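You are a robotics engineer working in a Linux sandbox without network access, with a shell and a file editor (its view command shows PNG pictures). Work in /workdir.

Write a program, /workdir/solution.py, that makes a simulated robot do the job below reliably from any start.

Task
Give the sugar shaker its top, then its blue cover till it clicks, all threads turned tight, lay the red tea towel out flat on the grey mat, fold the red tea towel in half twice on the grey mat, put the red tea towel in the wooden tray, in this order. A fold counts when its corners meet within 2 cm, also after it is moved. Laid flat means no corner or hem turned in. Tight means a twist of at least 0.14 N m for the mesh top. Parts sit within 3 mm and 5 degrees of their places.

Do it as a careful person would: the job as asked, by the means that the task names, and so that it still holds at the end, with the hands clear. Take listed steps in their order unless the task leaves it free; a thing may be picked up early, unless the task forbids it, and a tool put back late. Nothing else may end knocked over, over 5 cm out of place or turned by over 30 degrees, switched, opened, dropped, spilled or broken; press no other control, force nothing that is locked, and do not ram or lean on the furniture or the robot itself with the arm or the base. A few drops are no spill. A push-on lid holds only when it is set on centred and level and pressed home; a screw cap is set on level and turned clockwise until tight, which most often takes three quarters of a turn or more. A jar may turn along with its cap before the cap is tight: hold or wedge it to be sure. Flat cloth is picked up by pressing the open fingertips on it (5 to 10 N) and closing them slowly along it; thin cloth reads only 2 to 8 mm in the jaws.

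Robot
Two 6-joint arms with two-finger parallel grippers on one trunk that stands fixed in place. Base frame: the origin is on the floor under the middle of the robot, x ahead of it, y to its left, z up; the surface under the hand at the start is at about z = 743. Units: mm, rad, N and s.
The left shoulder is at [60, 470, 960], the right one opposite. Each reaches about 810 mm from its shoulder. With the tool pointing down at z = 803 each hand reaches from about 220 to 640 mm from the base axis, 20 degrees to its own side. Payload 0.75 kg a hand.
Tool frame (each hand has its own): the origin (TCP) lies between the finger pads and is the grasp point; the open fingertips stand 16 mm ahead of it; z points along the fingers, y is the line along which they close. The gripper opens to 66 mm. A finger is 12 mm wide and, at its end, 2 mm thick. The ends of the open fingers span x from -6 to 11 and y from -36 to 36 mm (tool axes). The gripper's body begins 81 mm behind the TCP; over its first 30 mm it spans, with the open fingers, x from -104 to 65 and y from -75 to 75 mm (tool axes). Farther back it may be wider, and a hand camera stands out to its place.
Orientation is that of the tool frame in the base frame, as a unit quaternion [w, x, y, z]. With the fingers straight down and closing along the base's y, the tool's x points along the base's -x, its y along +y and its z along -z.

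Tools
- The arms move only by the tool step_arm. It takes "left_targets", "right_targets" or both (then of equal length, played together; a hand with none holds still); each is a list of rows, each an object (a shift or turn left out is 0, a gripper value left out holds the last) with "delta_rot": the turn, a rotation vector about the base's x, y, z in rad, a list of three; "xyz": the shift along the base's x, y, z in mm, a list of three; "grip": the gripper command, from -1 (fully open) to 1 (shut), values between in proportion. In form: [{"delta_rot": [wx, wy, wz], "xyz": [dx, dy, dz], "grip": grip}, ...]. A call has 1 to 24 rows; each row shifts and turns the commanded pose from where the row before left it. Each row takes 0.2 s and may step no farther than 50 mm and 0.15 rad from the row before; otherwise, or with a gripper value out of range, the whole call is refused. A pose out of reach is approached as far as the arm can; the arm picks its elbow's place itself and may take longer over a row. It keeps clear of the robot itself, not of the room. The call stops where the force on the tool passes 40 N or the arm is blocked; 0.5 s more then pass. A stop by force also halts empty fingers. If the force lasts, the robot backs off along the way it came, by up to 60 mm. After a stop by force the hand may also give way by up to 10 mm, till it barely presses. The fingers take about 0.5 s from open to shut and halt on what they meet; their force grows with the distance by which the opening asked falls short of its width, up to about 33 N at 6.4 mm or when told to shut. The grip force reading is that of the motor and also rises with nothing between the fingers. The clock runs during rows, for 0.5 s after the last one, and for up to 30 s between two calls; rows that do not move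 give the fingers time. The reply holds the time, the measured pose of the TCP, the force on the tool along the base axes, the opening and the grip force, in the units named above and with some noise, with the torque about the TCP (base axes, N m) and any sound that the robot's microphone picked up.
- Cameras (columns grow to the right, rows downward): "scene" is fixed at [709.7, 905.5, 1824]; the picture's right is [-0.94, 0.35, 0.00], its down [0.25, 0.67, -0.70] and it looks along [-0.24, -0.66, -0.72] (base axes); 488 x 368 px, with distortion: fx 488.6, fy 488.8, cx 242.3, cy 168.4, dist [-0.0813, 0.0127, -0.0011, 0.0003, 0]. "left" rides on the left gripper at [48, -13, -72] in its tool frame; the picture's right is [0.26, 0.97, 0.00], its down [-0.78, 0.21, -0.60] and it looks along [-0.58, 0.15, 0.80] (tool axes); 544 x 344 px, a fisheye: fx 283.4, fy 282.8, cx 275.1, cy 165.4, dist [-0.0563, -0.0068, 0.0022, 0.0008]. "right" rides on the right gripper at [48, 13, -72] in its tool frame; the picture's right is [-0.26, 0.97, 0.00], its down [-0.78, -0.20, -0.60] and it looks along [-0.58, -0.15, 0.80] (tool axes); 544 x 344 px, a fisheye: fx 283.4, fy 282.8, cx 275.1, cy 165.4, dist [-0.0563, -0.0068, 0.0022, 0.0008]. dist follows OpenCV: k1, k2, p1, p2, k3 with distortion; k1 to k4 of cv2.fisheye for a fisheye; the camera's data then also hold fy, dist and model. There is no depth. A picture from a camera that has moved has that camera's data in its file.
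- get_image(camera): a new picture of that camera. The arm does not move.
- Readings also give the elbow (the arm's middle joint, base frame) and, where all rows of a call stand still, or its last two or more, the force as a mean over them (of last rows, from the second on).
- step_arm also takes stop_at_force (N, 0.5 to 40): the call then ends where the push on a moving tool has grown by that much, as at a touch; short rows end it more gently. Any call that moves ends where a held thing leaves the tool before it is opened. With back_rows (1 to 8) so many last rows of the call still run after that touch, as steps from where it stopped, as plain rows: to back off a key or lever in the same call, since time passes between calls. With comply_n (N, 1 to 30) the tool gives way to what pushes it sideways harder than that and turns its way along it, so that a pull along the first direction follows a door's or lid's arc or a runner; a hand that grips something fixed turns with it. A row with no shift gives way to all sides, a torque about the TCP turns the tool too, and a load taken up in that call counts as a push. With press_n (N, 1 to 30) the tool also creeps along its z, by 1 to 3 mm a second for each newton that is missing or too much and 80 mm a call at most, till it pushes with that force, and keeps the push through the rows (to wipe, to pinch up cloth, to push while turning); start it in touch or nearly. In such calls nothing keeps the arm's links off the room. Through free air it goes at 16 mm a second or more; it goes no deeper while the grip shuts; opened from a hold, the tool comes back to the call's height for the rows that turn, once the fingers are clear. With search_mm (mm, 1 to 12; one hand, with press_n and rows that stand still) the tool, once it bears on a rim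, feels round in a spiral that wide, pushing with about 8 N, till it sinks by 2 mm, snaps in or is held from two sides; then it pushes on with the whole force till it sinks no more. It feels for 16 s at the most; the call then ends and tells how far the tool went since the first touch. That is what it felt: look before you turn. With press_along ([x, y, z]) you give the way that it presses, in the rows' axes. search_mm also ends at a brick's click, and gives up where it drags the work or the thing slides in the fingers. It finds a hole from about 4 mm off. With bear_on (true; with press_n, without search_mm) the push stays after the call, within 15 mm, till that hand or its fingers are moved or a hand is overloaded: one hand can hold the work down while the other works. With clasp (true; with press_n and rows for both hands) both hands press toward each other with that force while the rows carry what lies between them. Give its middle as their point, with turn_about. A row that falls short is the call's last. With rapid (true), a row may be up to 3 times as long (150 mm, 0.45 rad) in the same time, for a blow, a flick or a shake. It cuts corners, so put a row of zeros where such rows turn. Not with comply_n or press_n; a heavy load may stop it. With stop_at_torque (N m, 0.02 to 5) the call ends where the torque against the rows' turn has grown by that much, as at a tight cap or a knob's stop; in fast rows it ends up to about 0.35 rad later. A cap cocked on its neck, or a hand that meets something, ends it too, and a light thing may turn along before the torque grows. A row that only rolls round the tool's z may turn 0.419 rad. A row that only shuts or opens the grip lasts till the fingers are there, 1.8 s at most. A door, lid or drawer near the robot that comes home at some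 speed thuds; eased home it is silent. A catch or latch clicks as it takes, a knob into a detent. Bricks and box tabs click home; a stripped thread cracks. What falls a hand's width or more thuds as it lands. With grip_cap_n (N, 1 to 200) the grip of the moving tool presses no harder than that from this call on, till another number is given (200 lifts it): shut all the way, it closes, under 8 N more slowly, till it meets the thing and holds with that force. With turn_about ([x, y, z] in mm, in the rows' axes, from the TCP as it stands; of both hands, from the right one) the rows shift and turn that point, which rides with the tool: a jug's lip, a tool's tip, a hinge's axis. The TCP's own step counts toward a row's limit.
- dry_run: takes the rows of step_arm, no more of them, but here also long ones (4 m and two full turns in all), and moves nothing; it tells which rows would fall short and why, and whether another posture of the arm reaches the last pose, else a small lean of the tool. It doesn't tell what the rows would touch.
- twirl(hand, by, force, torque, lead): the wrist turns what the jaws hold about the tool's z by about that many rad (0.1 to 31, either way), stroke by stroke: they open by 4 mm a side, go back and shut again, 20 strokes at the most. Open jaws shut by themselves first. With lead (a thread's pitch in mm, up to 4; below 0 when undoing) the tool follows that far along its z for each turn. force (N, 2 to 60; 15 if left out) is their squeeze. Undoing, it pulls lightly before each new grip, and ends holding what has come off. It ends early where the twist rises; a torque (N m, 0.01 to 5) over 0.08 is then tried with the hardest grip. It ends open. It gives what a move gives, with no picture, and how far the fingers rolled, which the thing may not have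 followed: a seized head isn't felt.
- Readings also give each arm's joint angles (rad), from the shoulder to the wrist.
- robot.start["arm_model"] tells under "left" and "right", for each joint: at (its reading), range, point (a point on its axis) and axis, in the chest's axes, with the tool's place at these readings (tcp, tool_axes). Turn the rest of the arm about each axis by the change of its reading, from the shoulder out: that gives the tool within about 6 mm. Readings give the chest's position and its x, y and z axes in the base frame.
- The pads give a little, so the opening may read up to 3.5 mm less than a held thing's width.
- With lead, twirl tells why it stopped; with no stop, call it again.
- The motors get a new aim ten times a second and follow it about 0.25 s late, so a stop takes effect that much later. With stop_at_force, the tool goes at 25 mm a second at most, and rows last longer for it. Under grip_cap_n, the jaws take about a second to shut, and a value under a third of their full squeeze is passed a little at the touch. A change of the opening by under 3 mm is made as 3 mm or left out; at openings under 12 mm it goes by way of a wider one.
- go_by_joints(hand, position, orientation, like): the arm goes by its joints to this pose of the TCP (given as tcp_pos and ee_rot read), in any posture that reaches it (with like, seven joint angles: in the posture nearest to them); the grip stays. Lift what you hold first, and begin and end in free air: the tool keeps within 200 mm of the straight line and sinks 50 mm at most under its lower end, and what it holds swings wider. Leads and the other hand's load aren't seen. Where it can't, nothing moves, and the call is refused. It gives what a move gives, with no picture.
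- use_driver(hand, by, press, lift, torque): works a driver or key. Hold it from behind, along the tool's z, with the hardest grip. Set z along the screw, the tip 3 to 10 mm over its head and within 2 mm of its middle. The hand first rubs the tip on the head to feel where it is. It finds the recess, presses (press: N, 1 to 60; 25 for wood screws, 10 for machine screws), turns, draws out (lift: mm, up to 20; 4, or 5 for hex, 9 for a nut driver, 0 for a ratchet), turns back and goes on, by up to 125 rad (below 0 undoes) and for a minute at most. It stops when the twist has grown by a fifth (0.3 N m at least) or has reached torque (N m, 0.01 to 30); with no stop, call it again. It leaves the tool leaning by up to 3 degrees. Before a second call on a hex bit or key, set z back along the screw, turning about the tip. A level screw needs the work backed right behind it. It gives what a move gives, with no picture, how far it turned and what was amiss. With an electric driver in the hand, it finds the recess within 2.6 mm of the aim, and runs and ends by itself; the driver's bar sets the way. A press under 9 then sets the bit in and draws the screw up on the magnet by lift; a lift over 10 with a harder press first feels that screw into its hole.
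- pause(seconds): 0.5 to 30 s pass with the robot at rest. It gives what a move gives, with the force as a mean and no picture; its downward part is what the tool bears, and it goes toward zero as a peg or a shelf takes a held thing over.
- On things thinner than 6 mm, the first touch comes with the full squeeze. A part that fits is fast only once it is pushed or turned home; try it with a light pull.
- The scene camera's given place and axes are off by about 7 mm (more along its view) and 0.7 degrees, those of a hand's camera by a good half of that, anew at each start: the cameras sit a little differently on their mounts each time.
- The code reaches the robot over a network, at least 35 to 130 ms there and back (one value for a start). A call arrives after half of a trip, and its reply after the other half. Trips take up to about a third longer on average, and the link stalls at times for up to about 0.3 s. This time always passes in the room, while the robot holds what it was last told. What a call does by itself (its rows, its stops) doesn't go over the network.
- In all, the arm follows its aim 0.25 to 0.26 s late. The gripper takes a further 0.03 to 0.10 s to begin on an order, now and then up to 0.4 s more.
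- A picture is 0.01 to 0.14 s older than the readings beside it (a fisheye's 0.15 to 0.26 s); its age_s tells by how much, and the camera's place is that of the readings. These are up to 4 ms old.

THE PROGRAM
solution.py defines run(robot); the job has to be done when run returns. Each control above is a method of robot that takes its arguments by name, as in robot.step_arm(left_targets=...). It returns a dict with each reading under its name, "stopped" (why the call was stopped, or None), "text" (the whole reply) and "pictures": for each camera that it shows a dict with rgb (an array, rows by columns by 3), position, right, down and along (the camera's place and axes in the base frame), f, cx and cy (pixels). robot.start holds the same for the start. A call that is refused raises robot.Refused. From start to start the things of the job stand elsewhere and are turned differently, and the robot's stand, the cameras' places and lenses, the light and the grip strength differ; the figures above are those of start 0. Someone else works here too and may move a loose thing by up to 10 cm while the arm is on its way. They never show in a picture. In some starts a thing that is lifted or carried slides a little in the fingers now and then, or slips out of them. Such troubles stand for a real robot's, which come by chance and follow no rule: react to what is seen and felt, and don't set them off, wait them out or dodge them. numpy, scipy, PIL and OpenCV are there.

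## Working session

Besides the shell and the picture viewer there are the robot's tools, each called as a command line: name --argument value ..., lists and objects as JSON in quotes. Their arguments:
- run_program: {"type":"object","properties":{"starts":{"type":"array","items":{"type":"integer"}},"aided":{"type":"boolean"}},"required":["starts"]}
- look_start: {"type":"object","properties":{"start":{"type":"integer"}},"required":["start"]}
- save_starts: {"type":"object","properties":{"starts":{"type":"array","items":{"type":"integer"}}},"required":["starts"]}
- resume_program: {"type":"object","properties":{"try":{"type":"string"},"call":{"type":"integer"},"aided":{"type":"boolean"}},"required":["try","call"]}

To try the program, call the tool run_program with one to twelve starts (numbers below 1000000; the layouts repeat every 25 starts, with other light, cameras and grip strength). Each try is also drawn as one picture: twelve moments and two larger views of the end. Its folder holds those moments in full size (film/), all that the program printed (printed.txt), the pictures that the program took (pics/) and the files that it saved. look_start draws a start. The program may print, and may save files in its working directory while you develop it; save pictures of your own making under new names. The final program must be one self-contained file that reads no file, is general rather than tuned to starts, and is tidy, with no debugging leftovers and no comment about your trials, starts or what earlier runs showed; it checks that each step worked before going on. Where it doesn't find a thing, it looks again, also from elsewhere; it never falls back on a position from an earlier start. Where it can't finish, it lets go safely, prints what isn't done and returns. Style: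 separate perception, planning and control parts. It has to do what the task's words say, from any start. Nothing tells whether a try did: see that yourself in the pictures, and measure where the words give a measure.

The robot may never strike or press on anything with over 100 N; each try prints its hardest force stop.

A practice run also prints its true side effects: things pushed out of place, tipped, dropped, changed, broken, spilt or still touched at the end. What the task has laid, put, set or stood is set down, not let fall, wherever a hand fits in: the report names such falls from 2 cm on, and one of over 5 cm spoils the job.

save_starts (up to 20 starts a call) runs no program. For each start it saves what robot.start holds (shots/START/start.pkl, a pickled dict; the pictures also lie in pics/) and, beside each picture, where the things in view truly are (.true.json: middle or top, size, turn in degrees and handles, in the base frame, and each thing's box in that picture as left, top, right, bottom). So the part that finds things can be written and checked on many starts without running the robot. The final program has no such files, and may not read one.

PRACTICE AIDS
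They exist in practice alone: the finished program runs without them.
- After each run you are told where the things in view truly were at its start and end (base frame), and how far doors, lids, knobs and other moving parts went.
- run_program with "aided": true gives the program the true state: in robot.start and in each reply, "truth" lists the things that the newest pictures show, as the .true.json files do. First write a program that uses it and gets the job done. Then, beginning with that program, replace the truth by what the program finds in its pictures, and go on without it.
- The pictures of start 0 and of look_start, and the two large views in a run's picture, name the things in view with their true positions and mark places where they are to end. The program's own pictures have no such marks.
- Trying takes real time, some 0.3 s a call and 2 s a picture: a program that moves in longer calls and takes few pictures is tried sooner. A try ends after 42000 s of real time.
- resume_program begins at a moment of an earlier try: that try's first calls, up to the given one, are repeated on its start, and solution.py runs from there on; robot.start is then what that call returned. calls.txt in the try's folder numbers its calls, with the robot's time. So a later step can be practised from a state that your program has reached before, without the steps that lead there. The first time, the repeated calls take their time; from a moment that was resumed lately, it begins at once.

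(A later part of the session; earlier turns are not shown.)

run_program --starts '[202,203,204,205,206,207,208,209,210,211,212,213]' --aided true

```text
start 202: the program ran to its end; ended at 1430 s after 866 calls; force stops 0; side effects: none; picture: runs/076_start202/film.png
truly, at the start (base frame, mm): shaker can middle [715.0, -313.0, 781.0], turned -80.0 degrees; mesh top middle [632.0, -450.0, 750.0], turned -73.0 degrees; blue cover middle [704.0, 202.0, 746.0], turned -128.0 degrees; red tea towel middle [428.0, 341.0, 762.0], its own corners [[390.0, 315.0, 742.0], [424.0, 227.0, 741.0], [496.0, 242.0, 770.0], [512.0, 443.0, 741.0]], 26% lying open; grey mat top [443.0, -60.0, 743.0], turned -90.0 degrees; linen tray top [414.0, -475.0, 745.0], turned -89.0 degrees; wooden tray middle [414.0, -475.0, 752.0], turned -89.0 degrees; tea towel middle [68.0, 948.0, 913.0], its own corners [[-46.0, 781.0, 911.0], [-41.0, 783.0, 913.0], [-42.0, 790.0, 914.0], [-42.0, 794.0, 916.0]], 26% lying open
truly, at the end (base frame, mm): shaker can middle [717.0, -314.0, 781.0], turned -93.0 degrees; mesh top middle [717.0, -314.0, 822.0], turned 99.0 degrees; blue cover middle [717.0, -314.0, 832.0], turned -171.0 degrees; red tea towel middle [428.0, -477.0, 750.0], its own corners [[344.0, -403.0, 750.0], [341.0, -405.0, 752.0], [342.0, -398.0, 746.0], [342.0, -397.0, 747.0]], 25% lying open; grey mat top [443.0, -60.0, 743.0], turned -90.0 degrees; linen tray top [414.0, -475.0, 745.0], turned -89.0 degrees; wooden tray middle [414.0, -475.0, 752.0], turned -89.0 degrees

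start 203: the program ran to its end; ended at 1500 s after 884 calls; force stops 0; side effects: red towel is still touched; picture: runs/076_start203/film.png
truly, at the start (base frame, mm): shaker can middle [628.0, -389.0, 781.0], turned -90.0 degrees; mesh top middle [660.0, -480.0, 750.0], turned -121.0 degrees; blue cover middle [703.0, 241.0, 746.0], turned -70.0 degrees; red tea towel middle [428.0, 341.0, 762.0], its own corners [[390.0, 315.0, 742.0], [424.0, 227.0, 741.0], [496.0, 242.0, 770.0], [512.0, 443.0, 741.0]], 26% lying open; grey mat top [443.0, -60.0, 743.0], turned -90.0 degrees; linen tray top [422.0, -446.0, 745.0], turned -89.0 degrees; wooden tray middle [422.0, -446.0, 752.0], turned -89.0 degrees; tea towel middle [68.0, 948.0, 913.0], its own corners [[-46.0, 781.0, 911.0], [-41.0, 783.0, 913.0], [-42.0, 790.0, 914.0], [-42.0, 794.0, 916.0]], 26% lying open
truly, at the end (base frame, mm): shaker can middle [626.0, -390.0, 781.0], turned -111.0 degrees; mesh top middle [626.0, -390.0, 822.0], turned -26.0 degrees; blue cover middle [626.0, -390.0, 831.0], turned -124.0 degrees; red tea towel middle [379.0, -11.0, 1083.0], its own corners [[407.0, 25.0, 1318.0], [375.0, 54.0, 1064.0], [433.0, 39.0, 861.0], [372.0, 14.0, 938.0]], 9% lying open; grey mat top [443.0, -60.0, 743.0], turned -90.0 degrees; linen tray top [422.0, -446.0, 745.0], turned -89.0 degrees; wooden tray middle [422.0, -446.0, 752.0], turned -89.0 degrees
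EXC KeyboardInterrupt('time')

start 204: the program ran to its end; ended at 1501 s after 932 calls; force stops 0; side effects: red towel is still touched; picture: runs/076_start204/film.png
truly, at the start (base frame, mm): shaker can middle [657.0, -384.0, 781.0], turned -100.0 degrees; mesh top middle [618.0, -460.0, 750.0], turned -96.0 degrees; blue cover middle [580.0, 264.0, 746.0], turned -94.0 degrees; red tea towel middle [428.0, 341.0, 762.0], its own corners [[390.0, 315.0, 742.0], [424.0, 227.0, 741.0], [496.0, 242.0, 770.0], [512.0, 443.0, 741.0]], 26% lying open; grey mat top [443.0, -60.0, 743.0], turned -90.0 degrees; linen tray top [414.0, -473.0, 745.0], turned -92.0 degrees; tea towel middle [68.0, 948.0, 913.0], its own corners [[-46.0, 781.0, 911.0], [-41.0, 783.0, 913.0], [-42.0, 790.0, 914.0], [-42.0, 794.0, 916.0]], 26% lying open; wooden tray middle [414.0, -473.0, 752.0], turned -92.0 degrees
truly, at the end (base frame, mm): shaker can middle [657.0, -382.0, 781.0], turned -131.0 degrees; mesh top middle [657.0, -382.0, 822.0], turned -12.0 degrees; blue cover middle [657.0, -382.0, 831.0], turned 175.0 degrees; red tea towel middle [325.0, 1.0, 749.0], its own corners [[271.0, 238.0, 741.0], [507.0, 86.0, 744.0], [281.0, -246.0, 763.0], [337.0, -16.0, 751.0]], 61% lying open; grey mat top [443.0, -60.0, 743.0], turned -90.0 degrees; linen tray top [414.0, -473.0, 745.0], turned -92.0 degrees; wooden tray middle [414.0, -473.0, 752.0], turned -92.0 degrees
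EXC KeyboardInterrupt('time')

start 205: the program ran to its end; ended at 1500 s after 970 calls; force stops 0; side effects: red towel is still touched; picture: runs/076_start205/film.png
truly, at the start (base frame, mm): shaker can middle [658.0, -365.0, 781.0], turned -97.0 degrees; mesh top middle [626.0, -484.0, 750.0], turned -113.0 degrees; blue cover middle [661.0, 194.0, 746.0], turned -85.0 degrees; red tea towel middle [428.0, 341.0, 762.0], its own corners [[390.0, 315.0, 742.0], [424.0, 227.0, 741.0], [496.0, 242.0, 770.0], [512.0, 443.0, 741.0]], 26% lying open; grey mat top [443.0, -60.0, 743.0], turned -90.0 degrees; linen tray top [414.0, -457.0, 745.0], turned -94.0 degrees; tea towel middle [68.0, 948.0, 913.0], its own corners [[-46.0, 781.0, 911.0], [-41.0, 783.0, 913.0], [-42.0, 790.0, 914.0], [-42.0, 794.0, 916.0]], 26% lying open; wooden tray middle [414.0, -457.0, 752.0], turned -94.0 degrees
truly, at the end (base frame, mm): shaker can middle [658.0, -366.0, 781.0], turned -113.0 degrees; mesh top middle [658.0, -366.0, 822.0], turned 68.0 degrees; blue cover middle [658.0, -366.0, 831.0], turned -172.0 degrees; red tea towel middle [382.0, -5.0, 1060.0], its own corners [[387.0, -8.0, 1327.0], [368.0, -48.0, 1061.0], [361.0, 2.0, 825.0], [401.0, -65.0, 934.0]], 10% lying open; grey mat top [443.0, -60.0, 743.0], turned -90.0 degrees; linen tray top [414.0, -457.0, 745.0], turned -94.0 degrees
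EXC KeyboardInterrupt('time')

start 206: the program ran to its end; ended at 743 s after 477 calls; force stops 0; side effects: none; picture: runs/076_start206/film.png
truly, at the start (base frame, mm): shaker can middle [650.0, -357.0, 781.0], turned -68.0 degrees; mesh top middle [637.0, -458.0, 750.0], turned -71.0 degrees; blue cover middle [563.0, 267.0, 746.0], turned -122.0 degrees; red tea towel middle [428.0, 341.0, 762.0], its own corners [[390.0, 316.0, 742.0], [424.0, 228.0, 741.0], [496.0, 242.0, 770.0], [512.0, 443.0, 741.0]], 26% lying open; grey mat top [443.0, -60.0, 743.0], turned -90.0 degrees; linen tray top [409.0, -456.0, 745.0], turned -93.0 degrees; wooden tray middle [409.0, -456.0, 752.0], turned -93.0 degrees
truly, at the end (base frame, mm): shaker can middle [649.0, -356.0, 781.0], turned -100.0 degrees; mesh top middle [649.0, -356.0, 822.0], turned 86.0 degrees; blue cover middle [649.0, -356.0, 831.0], turned 150.0 degrees; red tea towel middle [412.0, -460.0, 749.0], its own corners [[318.0, -387.0, 752.0], [324.0, -384.0, 754.0], [323.0, -383.0, 746.0], [321.0, -384.0, 747.0]], 26% lying open; grey mat top [443.0, -60.0, 743.0], turned -90.0 degrees; linen tray top [411.0, -457.0, 745.0], turned -93.0 degrees; wooden tray middle [411.0, -457.0, 752.0], turned -93.0 degrees

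start 207: the program ran to its end; ended at 1501 s after 945 calls; force stops 0; side effects: red towel is still touched; picture: runs/076_start207/film.png
truly, at the start (base frame, mm): shaker can middle [717.0, -346.0, 781.0], turned -123.0 degrees; mesh top middle [654.0, -431.0, 750.0], turned -84.0 degrees; blue cover middle [570.0, 299.0, 746.0], turned -76.0 degrees; red tea towel middle [428.0, 341.0, 762.0], its own corners [[390.0, 315.0, 742.0], [424.0, 227.0, 741.0], [496.0, 242.0, 770.0], [512.0, 443.0, 741.0]], 26% lying open; grey mat top [443.0, -60.0, 743.0], turned -90.0 degrees; linen tray top [402.0, -469.0, 745.0], turned -86.0 degrees; wooden tray middle [402.0, -469.0, 752.0], turned -86.0 degrees
truly, at the end (base frame, mm): shaker can middle [717.0, -345.0, 781.0], turned -137.0 degrees; mesh top middle [717.0, -345.0, 822.0], turned 95.0 degrees; blue cover middle [717.0, -345.0, 831.0], turned -169.0 degrees; red tea towel middle [329.0, -8.0, 754.0], its own corners [[283.0, -245.0, 753.0], [416.0, -103.0, 758.0], [283.0, 240.0, 766.0], [385.0, -15.0, 769.0]], 33% lying open; grey mat top [443.0, -60.0, 743.0], turned -90.0 degrees; linen tray top [402.0, -469.0, 745.0], turned -86.0 degrees; wooden tray middle [402.0, -469.0, 752.0], turned -86.0 degrees
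EXC KeyboardInterrupt('time')

start 208: the program ran to its end; ended at 838 s after 549 calls; force stops 0; side effects: none; picture: runs/076_start208/film.png
truly, at the start (base frame, mm): shaker can middle [701.0, -293.0, 781.0], turned -64.0 degrees; mesh top middle [610.0, -383.0, 750.0], turned -90.0 degrees; blue cover middle [600.0, 270.0, 746.0], turned -71.0 degrees; red tea towel middle [428.0, 341.0, 762.0], its own corners [[390.0, 315.0, 742.0], [424.0, 227.0, 741.0], [496.0, 242.0, 770.0], [512.0, 443.0, 741.0]], 26% lying open; grey mat top [443.0, -60.0, 743.0], turned -90.0 degrees; linen tray top [403.0, -449.0, 745.0], turned -90.0 degrees; tea towel middle [68.0, 948.0, 913.0], its own corners [[-46.0, 781.0, 911.0], [-41.0, 783.0, 913.0], [-42.0, 790.0, 914.0], [-42.0, 794.0, 916.0]], 26% lying open; wooden tray middle [403.0, -449.0, 752.0], turned -90.0 degrees
truly, at the end (base frame, mm): shaker can middle [700.0, -293.0, 781.0], turned -83.0 degrees; mesh top middle [700.0, -293.0, 822.0], turned 31.0 degrees; blue cover middle [700.0, -293.0, 832.0], turned -156.0 degrees; red tea towel middle [417.0, -458.0, 750.0], its own corners [[329.0, -385.0, 746.0], [328.0, -384.0, 750.0], [320.0, -388.0, 749.0], [321.0, -388.0, 754.0]], 25% lying open; grey mat top [443.0, -60.0, 743.0], turned -90.0 degrees; linen tray top [405.0, -450.0, 745.0], turned -90.0 degrees; wooden tray middle [405.0, -450.0, 752.0], turned -90.0 degrees

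start 209: the program ran to its end; ended at 1501 s after 938 calls; force stops 0; side effects: red towel is still touched; picture: runs/076_start209/film.png
truly, at the start (base frame, mm): shaker can middle [617.0, -393.0, 781.0], turned -74.0 degrees; mesh top middle [700.0, -420.0, 750.0], turned -77.0 degrees; blue cover middle [665.0, 281.0, 746.0], turned -110.0 degrees; red tea towel middle [428.0, 341.0, 762.0], its own corners [[390.0, 315.0, 742.0], [424.0, 227.0, 741.0], [496.0, 242.0, 770.0], [512.0, 443.0, 741.0]], 26% lying open; grey mat top [443.0, -60.0, 743.0], turned -90.0 degrees; linen tray top [403.0, -433.0, 745.0], turned -90.0 degrees; wooden tray middle [403.0, -433.0, 752.0], turned -90.0 degrees
truly, at the end (base frame, mm): shaker can middle [616.0, -395.0, 781.0], turned -86.0 degrees; mesh top middle [616.0, -395.0, 822.0], turned 95.0 degrees; blue cover middle [616.0, -395.0, 831.0], turned 155.0 degrees; red tea towel middle [381.0, 8.0, 747.0], its own corners [[438.0, 116.0, 745.0], [448.0, 108.0, 754.0], [447.0, 99.0, 744.0], [450.0, 102.0, 746.0]], 26% lying open; grey mat top [443.0, -60.0, 743.0], turned -90.0 degrees; linen tray top [404.0, -434.0, 745.0], turned -90.0 degrees; wooden tray middle [404.0, -434.0, 752.0], turned -90.0 degrees
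EXC KeyboardInterrupt('time')

start 210: the program ran to its end; ended at 1097 s after 660 calls; force stops 0; side effects: none; picture: runs/076_start210/film.png
truly, at the start (base frame, mm): shaker can middle [689.0, -367.0, 781.0], turned -113.0 degrees; mesh top middle [706.0, -465.0, 750.0], turned -90.0 degrees; blue cover middle [607.0, 295.0, 746.0], turned -61.0 degrees; red tea towel middle [428.0, 341.0, 762.0], its own corners [[390.0, 315.0, 742.0], [424.0, 227.0, 741.0], [496.0, 242.0, 770.0], [512.0, 443.0, 741.0]], 26% lying open; grey mat top [443.0, -60.0, 743.0], turned -90.0 degrees; linen tray top [408.0, -473.0, 745.0], turned -100.0 degrees; tea towel middle [68.0, 948.0, 913.0], its own corners [[-46.0, 781.0, 911.0], [-41.0, 783.0, 913.0], [-42.0, 790.0, 914.0], [-42.0, 794.0, 916.0]], 26% lying open; wooden tray middle [408.0, -473.0, 752.0], turned -100.0 degrees
truly, at the end (base frame, mm): shaker can middle [693.0, -369.0, 781.0], turned -135.0 degrees; mesh top middle [693.0, -369.0, 822.0], turned 65.0 degrees; blue cover middle [693.0, -369.0, 831.0], turned -151.0 degrees; red tea towel middle [427.0, -479.0, 749.0], its own corners [[358.0, -385.0, 746.0], [358.0, -386.0, 748.0], [355.0, -387.0, 751.0], [356.0, -385.0, 753.0]], 26% lying open; grey mat top [443.0, -60.0, 743.0], turned -90.0 degrees; linen tray top [409.0, -473.0, 745.0], turned -99.0 degrees; wooden tray middle [409.0, -473.0, 752.0], turned -99.0 degrees

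start 211: the program ran to its end; ended at 1500 s after 954 calls; force stops 0; side effects: red towel is still touched; picture: runs/076_start211/film.png
truly, at the start (base frame, mm): shaker can middle [625.0, -350.0, 781.0], turned -95.0 degrees; mesh top middle [605.0, -514.0, 750.0], turned -123.0 degrees; blue cover middle [568.0, 251.0, 746.0], turned -97.0 degrees; red tea towel middle [428.0, 341.0, 762.0], its own corners [[390.0, 316.0, 742.0], [424.0, 228.0, 741.0], [496.0, 242.0, 770.0], [512.0, 443.0, 741.0]], 26% lying open; grey mat top [443.0, -60.0, 743.0], turned -90.0 degrees; linen tray top [408.0, -452.0, 745.0], turned -91.0 degrees; tea towel middle [68.0, 948.0, 913.0], its own corners [[-46.0, 781.0, 911.0], [-41.0, 783.0, 913.0], [-42.0, 790.0, 914.0], [-42.0, 794.0, 916.0]], 26% lying open
truly, at the end (base frame, mm): shaker can middle [625.0, -350.0, 781.0], turned -102.0 degrees; mesh top middle [625.0, -350.0, 822.0], turned 59.0 degrees; blue cover middle [625.0, -350.0, 831.0], turned 178.0 degrees; red tea towel middle [421.0, -41.0, 746.0], its own corners [[553.0, -232.0, 757.0], [282.0, -243.0, 748.0], [290.0, 171.0, 744.0], [528.0, 115.0, 743.0]], 89% lying open; grey mat top [443.0, -60.0, 743.0], turned -90.0 degrees; linen tray top [408.0, -452.0, 745.0], turned -91.0 degrees; wooden tray middle [408.0, -452.0, 752.0], turned -91.0 degrees
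EXC KeyboardInterrupt('time')

start 212: the program ran to its end; ended at 745 s after 488 calls; force stops 0; side effects: none; picture: runs/076_start212/film.png
truly, at the start (base frame, mm): shaker can middle [699.0, -238.0, 781.0], turned -120.0 degrees; mesh top middle [630.0, -412.0, 750.0], turned -67.0 degrees; blue cover middle [736.0, 317.0, 746.0], turned -56.0 degrees; red tea towel middle [428.0, 441.0, 762.0], its own corners [[390.0, 416.0, 742.0], [424.0, 328.0, 741.0], [496.0, 342.0, 770.0], [512.0, 543.0, 741.0]], 26% lying open; grey mat top [443.0, 40.0, 743.0], turned -90.0 degrees; linen tray top [407.0, -376.0, 745.0], turned -85.0 degrees; wooden tray middle [407.0, -376.0, 752.0], turned -85.0 degrees; tea towel middle [68.0, 1048.0, 913.0], its own corners [[-46.0, 881.0, 911.0], [-41.0, 883.0, 913.0], [-43.0, 890.0, 914.0], [-42.0, 894.0, 916.0]], 26% lying open
truly, at the end (base frame, mm): shaker can middle [701.0, -237.0, 781.0], turned -162.0 degrees; mesh top middle [701.0, -237.0, 822.0], turned 126.0 degrees; blue cover middle [701.0, -237.0, 831.0], turned -65.0 degrees; red tea towel middle [434.0, -388.0, 751.0], its own corners [[368.0, -290.0, 754.0], [364.0, -290.0, 749.0], [368.0, -296.0, 748.0], [368.0, -296.0, 746.0]], 25% lying open; grey mat top [443.0, 40.0, 743.0], turned -90.0 degrees; linen tray top [407.0, -376.0, 745.0], turned -85.0 degrees; wooden tray middle [407.0, -376.0, 752.0], turned -85.0 degrees

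start 213: the program ran to its end; ended at 668 s after 435 calls; force stops 0; side effects: none; picture: runs/076_start213/film.png
truly, at the start (base frame, mm): shaker can middle [654.0, -431.0, 781.0], turned -89.0 degrees; mesh top middle [773.0, -417.0, 750.0], turned -102.0 degrees; blue cover middle [660.0, 257.0, 746.0], turned -61.0 degrees; red tea towel middle [478.0, 291.0, 762.0], its own corners [[440.0, 266.0, 742.0], [474.0, 178.0, 741.0], [546.0, 192.0, 770.0], [562.0, 393.0, 741.0]], 26% lying open; grey mat top [493.0, -110.0, 743.0], turned -90.0 degrees; linen tray top [463.0, -532.0, 745.0], turned -91.0 degrees; tea towel middle [118.0, 898.0, 913.0], its own corners [[4.0, 731.0, 911.0], [9.0, 733.0, 913.0], [8.0, 740.0, 914.0], [8.0, 744.0, 916.0]], 26% lying open
truly, at the end (base frame, mm): shaker can middle [653.0, -429.0, 781.0], turned -106.0 degrees; mesh top middle [653.0, -429.0, 822.0], turned 133.0 degrees; blue cover middle [653.0, -429.0, 831.0], turned -106.0 degrees; red tea towel middle [475.0, -529.0, 748.0], its own corners [[384.0, -453.0, 753.0], [388.0, -450.0, 753.0], [392.0, -447.0, 746.0], [391.0, -446.0, 747.0]], 26% lying open; grey mat top [493.0, -110.0, 743.0], turned -90.0 degrees; linen tray top [464.0, -533.0, 745.0], turned -91.0 degrees; wooden tray middle [464.0, -533.0, 752.0], turned -91.0 degrees; tea towel middle [118.0, 898.0, 913.0], its own corners [[4.0, 731.0, 911.0], [9.0, 733.0, 913.0], [8.0, 740.0, 914.0], [8.0, 744.0, 916.0]], 26% lying open
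```

```bash
cd /workdir && for d in runs/076_*; do echo "== $d"; grep -E "PRINT|GAP|DONE" $d/log.txt | sed 's/>> PRINT Setback: //; s/>> < stacked_tips//' | cut -c1-110; done; python3 dev/foldstat.py runs/076_* 2>&1 | cut -c1-220
```

```text
== runs/076_start202
[60 86s] the mesh top is not where it was
[332 503s] the fingers closed without the towel
[492 775s]  GAP 21 true 16.9
[492 775s] the folded towel's corners do not meet
[692 1126s]  GAP 29 true 122.6
[692 1126s] the folded towel's corners do not meet
[832 1372s]  GAP 6 true 6.2
[864 1426s]  GAP 4 true 9.5
[864 1426s] >> < check_tray DONE
== runs/076_start203
[38 53s] the shaker can is not where it was
[375 584s]  GAP 6 true 22.0
[375 584s] the folded towel bulges as over a corner that is turned in
[568 936s] no long hem of the towel was caught
[739 1244s]  GAP 4 true 7.7
[739 1244s] the folded towel bulges as over a corner that is turned in
[838 1419s] the towel did not open
== runs/076_start204
[377 574s] the towel did not come to lie flat
[497 772s] the towel did not open
[620 980s] the first fold did not come out square
[844 1355s]  GAP 15 true 14.5
[844 1355s] the folded towel bulges as over a corner that is turned in
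== runs/076_start205
[395 578s] the towel did not come to lie flat
[619 929s] the towel did not come to lie flat
[909 1401s] the towel did not come to lie flat
== runs/076_start206
[440 684s]  GAP 14 true 12.1
[475 739s]  GAP 8 true 8.8
[475 739s] >> < check_tray DONE
== runs/076_start207
[54 79s] the mesh top is not where it was
[437 672s] the towel did not come to lie flat
[643 1007s] the towel did not come to lie flat
[877 1385s] the towel did not come to lie flat
== runs/076_start208
[64 93s] the mesh top is not where it was
[344 509s]  GAP 17 true 27.3
[344 509s] the folded towel's corners do not meet
[515 784s]  GAP 10 true 11.7
[547 834s]  GAP 13 true 11.7
[547 834s] >> < check_tray DONE
== runs/076_start209
[382 578s]  GAP 6 true 6.4
[382 578s] the folded towel bulges as over a corner that is turned in
[532 829s] the towel did not open
[708 1122s]  GAP 15 true 19.5
[741 1172s]  GAP 18 true 18.3
[741 1172s] the folded towel's corners do not meet
[923 1478s]  GAP 20 true 19.3
[923 1478s] the folded towel's corners do not meet
== runs/076_start210
[342 541s]  GAP 20 true 19.3
[342 541s] the folded towel's corners do not meet
[424 674s] the hanging towel's lowest corner was not seen
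[471 761s] the towel slipped out of the fingers
[625 1042s]  GAP 5 true 9.3
[658 1094s]  GAP 4 true 7.3
[658 1094s] >> < check_tray DONE
== runs/076_start211
[38 50s] the shaker can is not where it was
[220 307s] the towel slipped out of the fingers
[446 684s]  GAP 14 true 13.6
[446 684s] the folded towel bulges as over a corner that is turned in
[628 980s]  GAP 6 true 41.0
[628 980s] the folded towel bulges as over a corner that is turned in
[851 1335s] the towel did not come to lie flat
== runs/076_start212
[451 687s]  GAP 3 true 14.4
[486 741s]  GAP 6 true 10.0
[486 741s] >> < check_tray DONE
== runs/076_start213
[35 47s] the shaker can is not where it was
[399 610s]  GAP 14 true 11.7
[433 665s]  GAP 11 true 12.2
[433 665s] >> < check_tray DONE
```

```bash
cd /workdir && for n in 205 207; do echo == $n; grep -E ">>" runs/076_start$n/log.txt | grep -E "SURVEY|lay_by|stretch|PRINT|smooth" | cut -c1-270; done; cat dev/foldstat.py | head -30
```

```text
== 205
[290 413s] >> < lay_by_hem 1
[298 421s] >> SURVEY miss 13 dent 13 [13, 0, 2, 1] [[282.0, 272.0], [392.0, 409.0]] TRUE [[569, -242, 746], [297, -246, 744], [280, 163, 744], [546, 150, 744]] [272, 410, 266, 393] top 759.0 open 0.97 spread 498.1
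[304 431s] >> < stretch_diagonal 
[311 437s] >> SURVEY miss 9 dent 8 [12, 0, 2, 0] [[282.0, 284.0], [396.0, 402.0]] TRUE [[573, -227, 744], [288, -238, 744], [282, 164, 744], [550, 168, 744]] [285, 403, 268, 396] top 753.0 open 0.98 spread 488.0
[328 470s] >> < lay_by_hem -1
[335 476s] >> SURVEY miss 36 dent 27 [14, 0, 0, 0] [[220.0, 285.0], [404.0, 406.0]] TRUE [[566, -241, 744], [281, -242, 744], [281, 163, 744], [476, 120, 744]] [285, 406, 200, 372] top 765.0 open 0.95 spread 495.0
[351 510s] >> < lay_by_hem -1
[358 515s] >> SURVEY miss 20 dent 41 [2, -1, 1, 1] [[244.0, 263.0], [409.0, 413.0]] TRUE [[545, -243, 759], [285, -245, 744], [280, 167, 744], [519, 144, 744]] [260, 413, 240, 389] top 774.0 open 0.94 spread 489.8
[364 526s] >> < stretch_diagonal 
[371 532s] >> SURVEY miss 22 dent 22 [7, 0, 0, 1] [[238.0, 281.0], [411.0, 399.0]] TRUE [[558, -246, 744], [275, -235, 744], [302, 164, 744], [544, 138, 744]] [283, 401, 243, 384] top 757.0 open 0.94 spread 483.9
[388 572s] >> < lay_by_hem 1
[395 578s] >> SURVEY miss 40 dent 29 [1, 1, 1, 1] [[236.0, 283.0], [401.0, 356.0]] TRUE [[562, -233, 744], [279, -205, 744], [322, 116, 744], [552, 151, 744]] [284, 325, 233, 384] top 764.0 open 0.89 spread 448.8
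[395 578s] >> < smooth_towel FAILED the towel did not come to lie flat
[395 578s] >> PRINT Setback: the towel did not come to lie flat
[407 595s] >> SURVEY miss 25 dent 26 [5, 4, 1, 5] [[248.0, 282.0], [404.0, 375.0]] TRUE [[562, -233, 744], [279, -205, 744], [322, 116, 744], [552, 151, 744]] [284, 325, 233, 384] top 764.0 open 0.89 spread 448.8
[483 723s] >> < lay_by_hem 1
[491 731s] >> SURVEY miss 21 dent 33 [2, 2, 1, 3] [[262.0, 277.0], [408.0, 377.0]] TRUE [[569, -234, 744], [292, -238, 744], [276, 104, 744], [536, 176, 748]] [277, 343, 270, 411] top 765.0 open 0.92 spread 480.9
[497 742s] >> < stretch_diagonal 
[504 747s] >> SURVEY miss 41 dent 45 [2, 2, 3, 1] [[260.0, 275.0], [404.0, 342.0]] TRUE [[567, -246, 744], [292, -216, 744], [275, 94, 744], [533, 158, 748]] [277, 312, 266, 406] top 766.0 open 0.83 spread 448.8
[521 784s] >> < lay_by_hem 1
[528 790s] >> SURVEY miss 22 dent 23 [13, 0, 2, 0] [[277.0, 280.0], [394.0, 371.0]] TRUE [[561, -246, 744], [282, -235, 744], [291, 102, 744], [552, 145, 744]] [279, 338, 265, 391] top 761.0 open 0.91 spread 466.4
[534 801s] >> < stretch_diagonal 
[541 806s] >> SURVEY miss 37 dent 34 [11, 2, 2, 1] [[273.0, 278.0], [394.0, 347.0]] TRUE [[561, -255, 744], [284, -211, 744], [289, 100, 744], [546, 137, 744]] [280, 312, 260, 392] top 761.0 open 0.85 spread 447.8
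[560 851s] >> < lay_by_hem 1
[567 857s] >> SURVEY miss 16 dent 20 [9, 1, 0, 1] [[269.0, 282.0], [400.0, 380.0]] TRUE [[567, -236, 744], [283, -231, 744], [280, 133, 744], [543, 169, 747]] [284, 365, 265, 406] top 759.0 open 0.95 spread 477.4
[573 868s] >> < stretch_diagonal 
[580 874s] >> SURVEY miss 22 dent 19 [9, 1, 0, 2] [[269.0, 279.0], [397.0, 382.0]] TRUE [[562, -240, 744], [281, -219, 744], [275, 146, 744], [538, 162, 746]] [282, 366, 263, 403] top 756.0 open 0.9 spread 481.6
[597 905s] >> < lay_by_hem -1
[604 911s] >> SURVEY miss 28 dent 27 [13, 1, 2, 1] [[227.0, 248.0], [405.0, 392.0]] TRUE [[491, -241, 744], [277, -233, 745], [282, 141, 744], [527, 138, 746]] [214, 375, 245, 382] top 762.0 open 0.83 spread 447.6
[612 923s] >> < stretch_diagonal 
[619 929s] >> SURVEY miss 46 dent 35 [12, 1, 1, 1] [[230.0, 239.0], [400.0, 364.0]] TRUE [[478, -222, 744], [272, -212, 744], [311, 134, 744], [560, 142, 749]] [206, 349, 249, 375] top 761.0 open 0.78 spread 457.3
[619 929s] >> < smooth_towel FAILED the towel did not come to lie flat
[619 929s] >> PRINT Setback: the towel did not come to lie flat
[631 946s] >> SURVEY miss 42 dent 30 [8, -1, 4, 4] [[242.0, 242.0], [394.0, 368.0]] TRUE [[478, -222, 744], [272, -212, 744], [311, 134, 744], [560, 142, 749]] [206, 349, 249, 375] top 761.0 open 0.78 spread 457.3
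[771 1188s] >> < lay_by_hem 1
[779 1195s] >> SURVEY miss 10 dent 7 [6, 0, 3, 2] [[273.0, 281.0], [394.0, 405.0]] TRUE [[573, -216, 744], [291, -219, 746], [292, 188, 744], [556, 186, 744]] [282, 408, 264, 403] top 758.0 open 0.98 spread 492.7
[785 1206s] >> < stretch_diagonal 
[792 1212s] >> SURVEY miss 9 dent 10 [9, 0, 2, 2] [[276.0, 283.0], [397.0, 402.0]] TRUE [[573, -210, 744], [290, -220, 746], [290, 183, 744], [558, 194, 742]] [283, 404, 268, 405] top 755.0 open 0.97 spread 494.3
[808 1249s] >> < lay_by_hem -1
[815 1254s] >> SURVEY miss 30 dent 27 [5, 0, 3, 0] [[261.0, 285.0], [389.0, 363.0]] TRUE [[567, -238, 744], [281, -245, 746], [284, 101, 744], [538, 155, 748]] [286, 347, 260, 394] top 773.0 open 0.94 spread 475.8
[832 1286s] >> < lay_by_hem 1
[839 1292s] >> SURVEY miss 25 dent 29 [4, 1, 2, 0] [[246.0, 287.0], [395.0, 373.0]] TRUE [[557, -239, 744], [271, -208, 746], [307, 135, 744], [565, 154, 746]] [288, 346, 259, 394] top 764.0 open 0.9 spread 467.3
[848 1306s] >> < stretch_diagonal 
[855 1312s] >> SURVEY miss 29 dent 28 [5, 0, 0, 0] [[269.0, 286.0], [390.0, 369.0]] TRUE [[561, -236, 744], [275, -221, 746], [313, 117, 744], [580, 153, 751]] [286, 341, 270, 390] top 761.0 open 0.91 spread 483.5
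[875 1361s] >> < lay_by_hem 1
[882 1367s] >> SURVEY miss 15 dent 11 [4, 0, 2, 1] [[257.0, 284.0], [398.0, 408.0]] TRUE [[558, -243, 744], [273, -231, 746], [301, 178, 744], [563, 151, 744]] [285, 411, 263, 395] top 754.0 open 0.96 spread 493.8
[888 1378s] >> < stretch_diagonal 
[895 1384s] >> SURVEY miss 9 dent 8 [6, 0, 2, 1] [[268.0, 283.0], [399.0, 403.0]] TRUE [[558, -238, 744], [273, -231, 746], [295, 171, 745], [569, 158, 746]] [285, 404, 274, 397] top 755.0 open 0.96 spread 489.8
[902 1395s] >> < stretch_diagonal 
[909 1401s] >> SURVEY miss 11 dent 7 [7, 0, 2, 1] [[272.0, 284.0], [404.0, 408.0]] TRUE [[560, -248, 744], [275, -230, 746], [287, 179, 744], [562, 156, 744]] [286, 410, 276, 405] top 757.0 open 0.99 spread 507.4
[909 1401s] >> < smooth_towel FAILED the towel did not come to lie flat
[909 1401s] >> PRINT Setback: the towel did not come to lie flat
[921 1418s] >> SURVEY miss 10 dent 18 [7, 4, 5, 4] [[269.0, 285.0], [411.0, 404.0]] TRUE [[560, -248, 744], [275, -230, 746], [287, 179, 744], [562, 156, 744]] [286, 410, 276, 405] top 757.0 open 0.99 spread 507.4
== 207
[54 79s] >> PRINT Setback: the mesh top is not where it was
[287 445s] >> < lay_by_hem 1
[296 456s] >> SURVEY miss 48 dent 36 [7, 1, 3, 1] [[188.0, 280.0], [410.0, 411.0]] TRUE [[286, -220, 744], [568, -236, 744], [539, 176, 744], [345, 188, 750]] [283, 414, 195, 414] top 768.0 open 0.89 spread 480.4
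[315 495s] >> < lay_by_hem -1
[322 501s] >> SURVEY miss 22 dent 18 [1, 4, 2, 0] [[263.0, 246.0], [414.0, 406.0]] TRUE [[286, -244, 744], [504, -215, 744], [552, 179, 746], [286, 162, 748]] [220, 397, 266, 407] top 763.0 open 0.95 spread 500.4
[329 514s] >> < stretch_diagonal 
[336 520s] >> SURVEY miss 23 dent 24 [1, 3, 3, -1] [[281.0, 242.0], [407.0, 392.0]] TRUE [[313, -243, 744], [531, -225, 744], [564, 159, 746], [281, 150, 746]] [219, 387, 283, 395] top 759.0 open 0.93 spread 474.7
[342 531s] >> < stretch_diagonal 
[349 537s] >> SURVEY miss 23 dent 16 [1, 7, 2, 0] [[284.0, 245.0], [415.0, 407.0]] TRUE [[291, -256, 744], [519, -219, 744], [571, 165, 745], [286, 153, 747]] [231, 388, 285, 410] top 759.0 open 0.96 spread 506.4
[365 568s] >> < lay_by_hem -1
[372 574s] >> SURVEY miss 21 dent 15 [2, 6, 0, 0] [[279.0, 244.0], [418.0, 410.0]] TRUE [[289, -240, 744], [532, -205, 744], [570, 175, 746], [288, 171, 747]] [245, 383, 282, 412] top 756.0 open 0.97 spread 502.1
[380 588s] >> < stretch_diagonal 
[387 594s] >> SURVEY miss 21 dent 20 [2, 4, 2, 1] [[281.0, 246.0], [412.0, 395.0]] TRUE [[312, -240, 744], [554, -213, 744], [572, 163, 746], [288, 156, 746]] [243, 378, 284, 398] top 756.0 open 0.95 spread 480.4
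[394 606s] >> < stretch_diagonal 
[401 613s] >> SURVEY miss 16 dent 12 [2, 26, 1, 1] [[282.0, 259.0], [408.0, 407.0]] TRUE [[291, -251, 744], [541, -216, 744], [572, 165, 745], [288, 156, 746]] [252, 384, 284, 408] top 753.0 open 0.98 spread 502.9
[417 648s] >> < lay_by_hem -1
[424 654s] >> SURVEY miss 18 dent 14 [2, 6, 1, 0] [[278.0, 250.0], [416.0, 406.0]] TRUE [[286, -238, 744], [536, -208, 744], [567, 173, 746], [286, 167, 747]] [252, 384, 281, 406] top 752.0 open 0.97 spread 498.8
[430 666s] >> < stretch_diagonal 
[437 672s] >> SURVEY miss 18 dent 20 [1, 24, 1, 1] [[282.0, 250.0], [410.0, 395.0]] TRUE [[310, -241, 744], [557, -214, 744], [567, 165, 746], [284, 155, 746]] [248, 380, 283, 398] top 755.0 open 0.95 spread 481.3
[437 672s] >> < smooth_towel FAILED the towel did not come to lie flat
[437 672s] >> PRINT Setback: the towel did not come to lie flat
[449 690s] >> SURVEY miss 21 dent 20 [2, 22, 7, 5] [[275.0, 250.0], [403.0, 395.0]] TRUE [[310, -241, 744], [557, -214, 744], [567, 165, 746], [284, 155, 746]] [248, 380, 283, 398] top 755.0 open 0.95 spread 481.3
[525 821s] >> < lay_by_hem 1
[533 832s] >> SURVEY miss 40 dent 31 [0, -1, 0, 2] [[275.0, 290.0], [351.0, 413.0]] TRUE [[287, -246, 744], [535, -184, 749], [582, 157, 744], [305, 166, 746]] [255, 346, 277, 414] top 766.0 open 0.97 spread 500.4
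[547 864s] >> < lay_by_hem -1
[554 870s] >> SURVEY miss 24 dent 15 [2, 7, 1, 0] [[276.0, 287.0], [376.0, 406.0]] TRUE [[285, -239, 744], [539, -201, 744], [563, 174, 744], [283, 166, 747]] [257, 377, 280, 406] top 756.0 open 0.98 spread 498.7
[562 884s] >> < stretch_diagonal 
[569 890s] >> SURVEY miss 23 dent 24 [0, 5, 2, 1] [[279.0, 286.0], [367.0, 385.0]] TRUE [[286, -240, 744], [543, -234, 744], [570, 131, 744], [288, 147, 745]] [257, 367, 283, 388] top 756.0 open 0.93 spread 468.3
[584 920s] >> < lay_by_hem -1
[591 926s] >> SURVEY miss 21 dent 15 [1, 8, 1, 1] [[273.0, 289.0], [378.0, 409.0]] TRUE [[289, -244, 744], [548, -206, 745], [561, 170, 744], [284, 164, 746]] [261, 377, 277, 409] top 757.0 open 0.96 spread 496.2
[599 940s] >> < stretch_diagonal 
[606 946s] >> SURVEY miss 18 dent 18 [1, 7, 1, 1] [[279.0, 287.0], [375.0, 396.0]] TRUE [[288, -247, 744], [553, -234, 744], [574, 137, 744], [291, 149, 745]] [265, 373, 283, 397] top 756.0 open 0.94 spread 479.8
[623 983s] >> < lay_by_hem -1
[630 990s] >> SURVEY miss 16 dent 14 [1, 7, 1, 1] [[275.0, 279.0], [386.0, 402.0]] TRUE [[289, -235, 744], [547, -210, 744], [565, 170, 744], [287, 167, 746]] [259, 382, 278, 403] top 755.0 open 0.96 spread 491.0
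[636 1001s] >> < stretch_diagonal 
[643 1007s] >> SURVEY miss 16 dent 17 [1, 6, 1, 0] [[281.0, 283.0], [382.0, 392.0]] TRUE [[289, -238, 744], [552, -232, 744], [572, 144, 744], [288, 154, 745]] [263, 378, 284, 393] top 755.0 open 0.95 spread 476.4
[643 1007s] >> < smooth_towel FAILED the towel did not come to lie flat
[643 1007s] >> PRINT Setback: the towel did not come to lie flat
[655 1025s] >> SURVEY miss 24 dent 22 [4, 9, 6, 5] [[271.0, 280.0], [375.0, 392.0]] TRUE [[289, -238, 744], [552, -232, 744], [572, 144, 744], [288, 154, 745]] [263, 378, 284, 393] top 755.0 open 0.95 spread 476.4
[747 1183s] >> < lay_by_hem 1
[755 1192s] >> SURVEY miss 17 dent 11 [2, 14, 5, 2] [[277.0, 266.0], [393.0, 409.0]] TRUE [[326, -266, 744], [574, -220, 744], [563, 170, 744], [283, 142, 752]] [252, 391, 281, 411] top 763.0 open 0.97 spread 496.8
[763 1205s] >> < stretch_diagonal 
[770 1212s] >> SURVEY miss 12 dent 10 [2, 15, 4, 1] [[279.0, 270.0], [397.0, 397.0]] TRUE [[314, -256, 744], [577, -239, 744], [566, 149, 744], [284, 140, 752]] [263, 389, 282, 398] top 752.0 open 0.96 spread 479.7
[784 1245s] >> < lay_by_hem -1
[791 1251s] >> SURVEY miss 12 dent 8 [1, 17, 5, 1] [[275.0, 282.0], [393.0, 404.0]] TRUE [[288, -242, 744], [550, -221, 744], [563, 171, 744], [286, 164, 752]] [263, 393, 277, 407] top 754.0 open 0.98 spread 497.0
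[797 1262s] >> < stretch_diagonal 
[804 1269s] >> SURVEY miss 11 dent 10 [3, 15, 4, 0] [[277.0, 283.0], [392.0, 402.0]] TRUE [[288, -246, 744], [555, -240, 744], [569, 149, 744], [288, 156, 751]] [267, 390, 281, 403] top 752.0 open 0.96 spread 485.7
[820 1300s] >> < lay_by_hem -1
[827 1306s] >> SURVEY miss 11 dent 8 [2, 9, 5, 0] [[269.0, 280.0], [396.0, 406.0]] TRUE [[290, -245, 744], [552, -220, 744], [560, 172, 744], [288, 163, 751]] [263, 393, 272, 409] top 755.0 open 0.97 spread 497.6
[835 1320s] >> < stretch_diagonal 
[842 1326s] >> SURVEY miss 12 dent 11 [2, 14, 5, 0] [[278.0, 283.0], [390.0, 397.0]] TRUE [[287, -240, 744], [554, -237, 744], [567, 150, 744], [286, 158, 751]] [267, 388, 281, 399] top 753.0 open 0.96 spread 481.1
[857 1361s] >> < lay_by_hem -1
[864 1367s] >> SURVEY miss 11 dent 7 [1, 15, 5, 1] [[279.0, 281.0], [393.0, 399.0]] TRUE [[287, -235, 744], [550, -223, 744], [567, 169, 744], [286, 164, 753]] [263, 394, 281, 400] top 755.0 open 0.97 spread 492.4
[870 1379s] >> < stretch_diagonal 
[877 1385s] >> SURVEY miss 12 dent 11 [1, 14, 4, 1] [[277.0, 284.0], [390.0, 398.0]] TRUE [[285, -238, 744], [552, -239, 744], [570, 149, 744], [290, 160, 752]] [267, 390, 280, 399] top 753.0 open 0.96 spread 481.6
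[877 1385s] >> < smooth_towel FAILED the towel did not come to lie flat
[877 1385s] >> PRINT Setback: the towel did not come to lie flat
[889 1403s] >> SURVEY miss 20 dent 16 [5, 18, 8, 5] [[270.0, 281.0], [383.0, 398.0]] TRUE [[285, -238, 744], [552, -239, 744], [570, 149, 744], [290, 160, 752]] [267, 390, 280, 399] top 753.0 open 0.96 spread 481.6
import re,glob,sys,numpy as np
rows=[]
for r in sys.argv[1:]:
  for f in sorted(glob.glob(f'/workdir/runs/{r}_*/log.txt')):
    cur=None;last=None
    for l in open(f):
        if '>>' not in l: continue
        m=re.search(r'TRUE (\[\[.*?\]\])',l); c=np.array(eval(m.group(1))) if m else None
        if 'SURVEY miss' in l: last=c
        if 'FLAT' in l:
            m0=last.mean(0); order=[int(np.argmax((last-m0)[:,:2]@d)) for d in ([-1,-1],[1,-1],[1,1],[-1,1])]
            cur=[order,f.split('/')[3][:3]+'_'+f.split('start')[1].split('/')[0]]; rows.append(cur)
        elif cur is not None:
            o=cur[0]
            if 'STRIP' in l: cur.append('R'+str((c[o[0]]-c[o[1]])[:2].tolist()).replace(' ','')+' L'+str((c[o[3]]-c[o[2]])[:2].tolist()).replace(' ',''))
            elif 'SURVEY  ' in l: cur.append('| '+' '.join(str((c[k]-c[o[3]])[:2].tolist()).replace(' ','') for k in o[:3])+' s'+l.split('spread ')[1].strip())
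            elif 'GAP' in l: cur.append('g'+re.search(r'GAP (\d+)',l).group(1))
            elif 'Setback' in l: cur.append('X '+l.split('Setback: ')[1].strip()[-14:]); cur=None
            elif 'DONE' in l: cur.append('DONE')
for r in sorted(rows,key=lambda r:(r[0],r[1])): print(''.join(map(str,r[0])),*r[1:])
```

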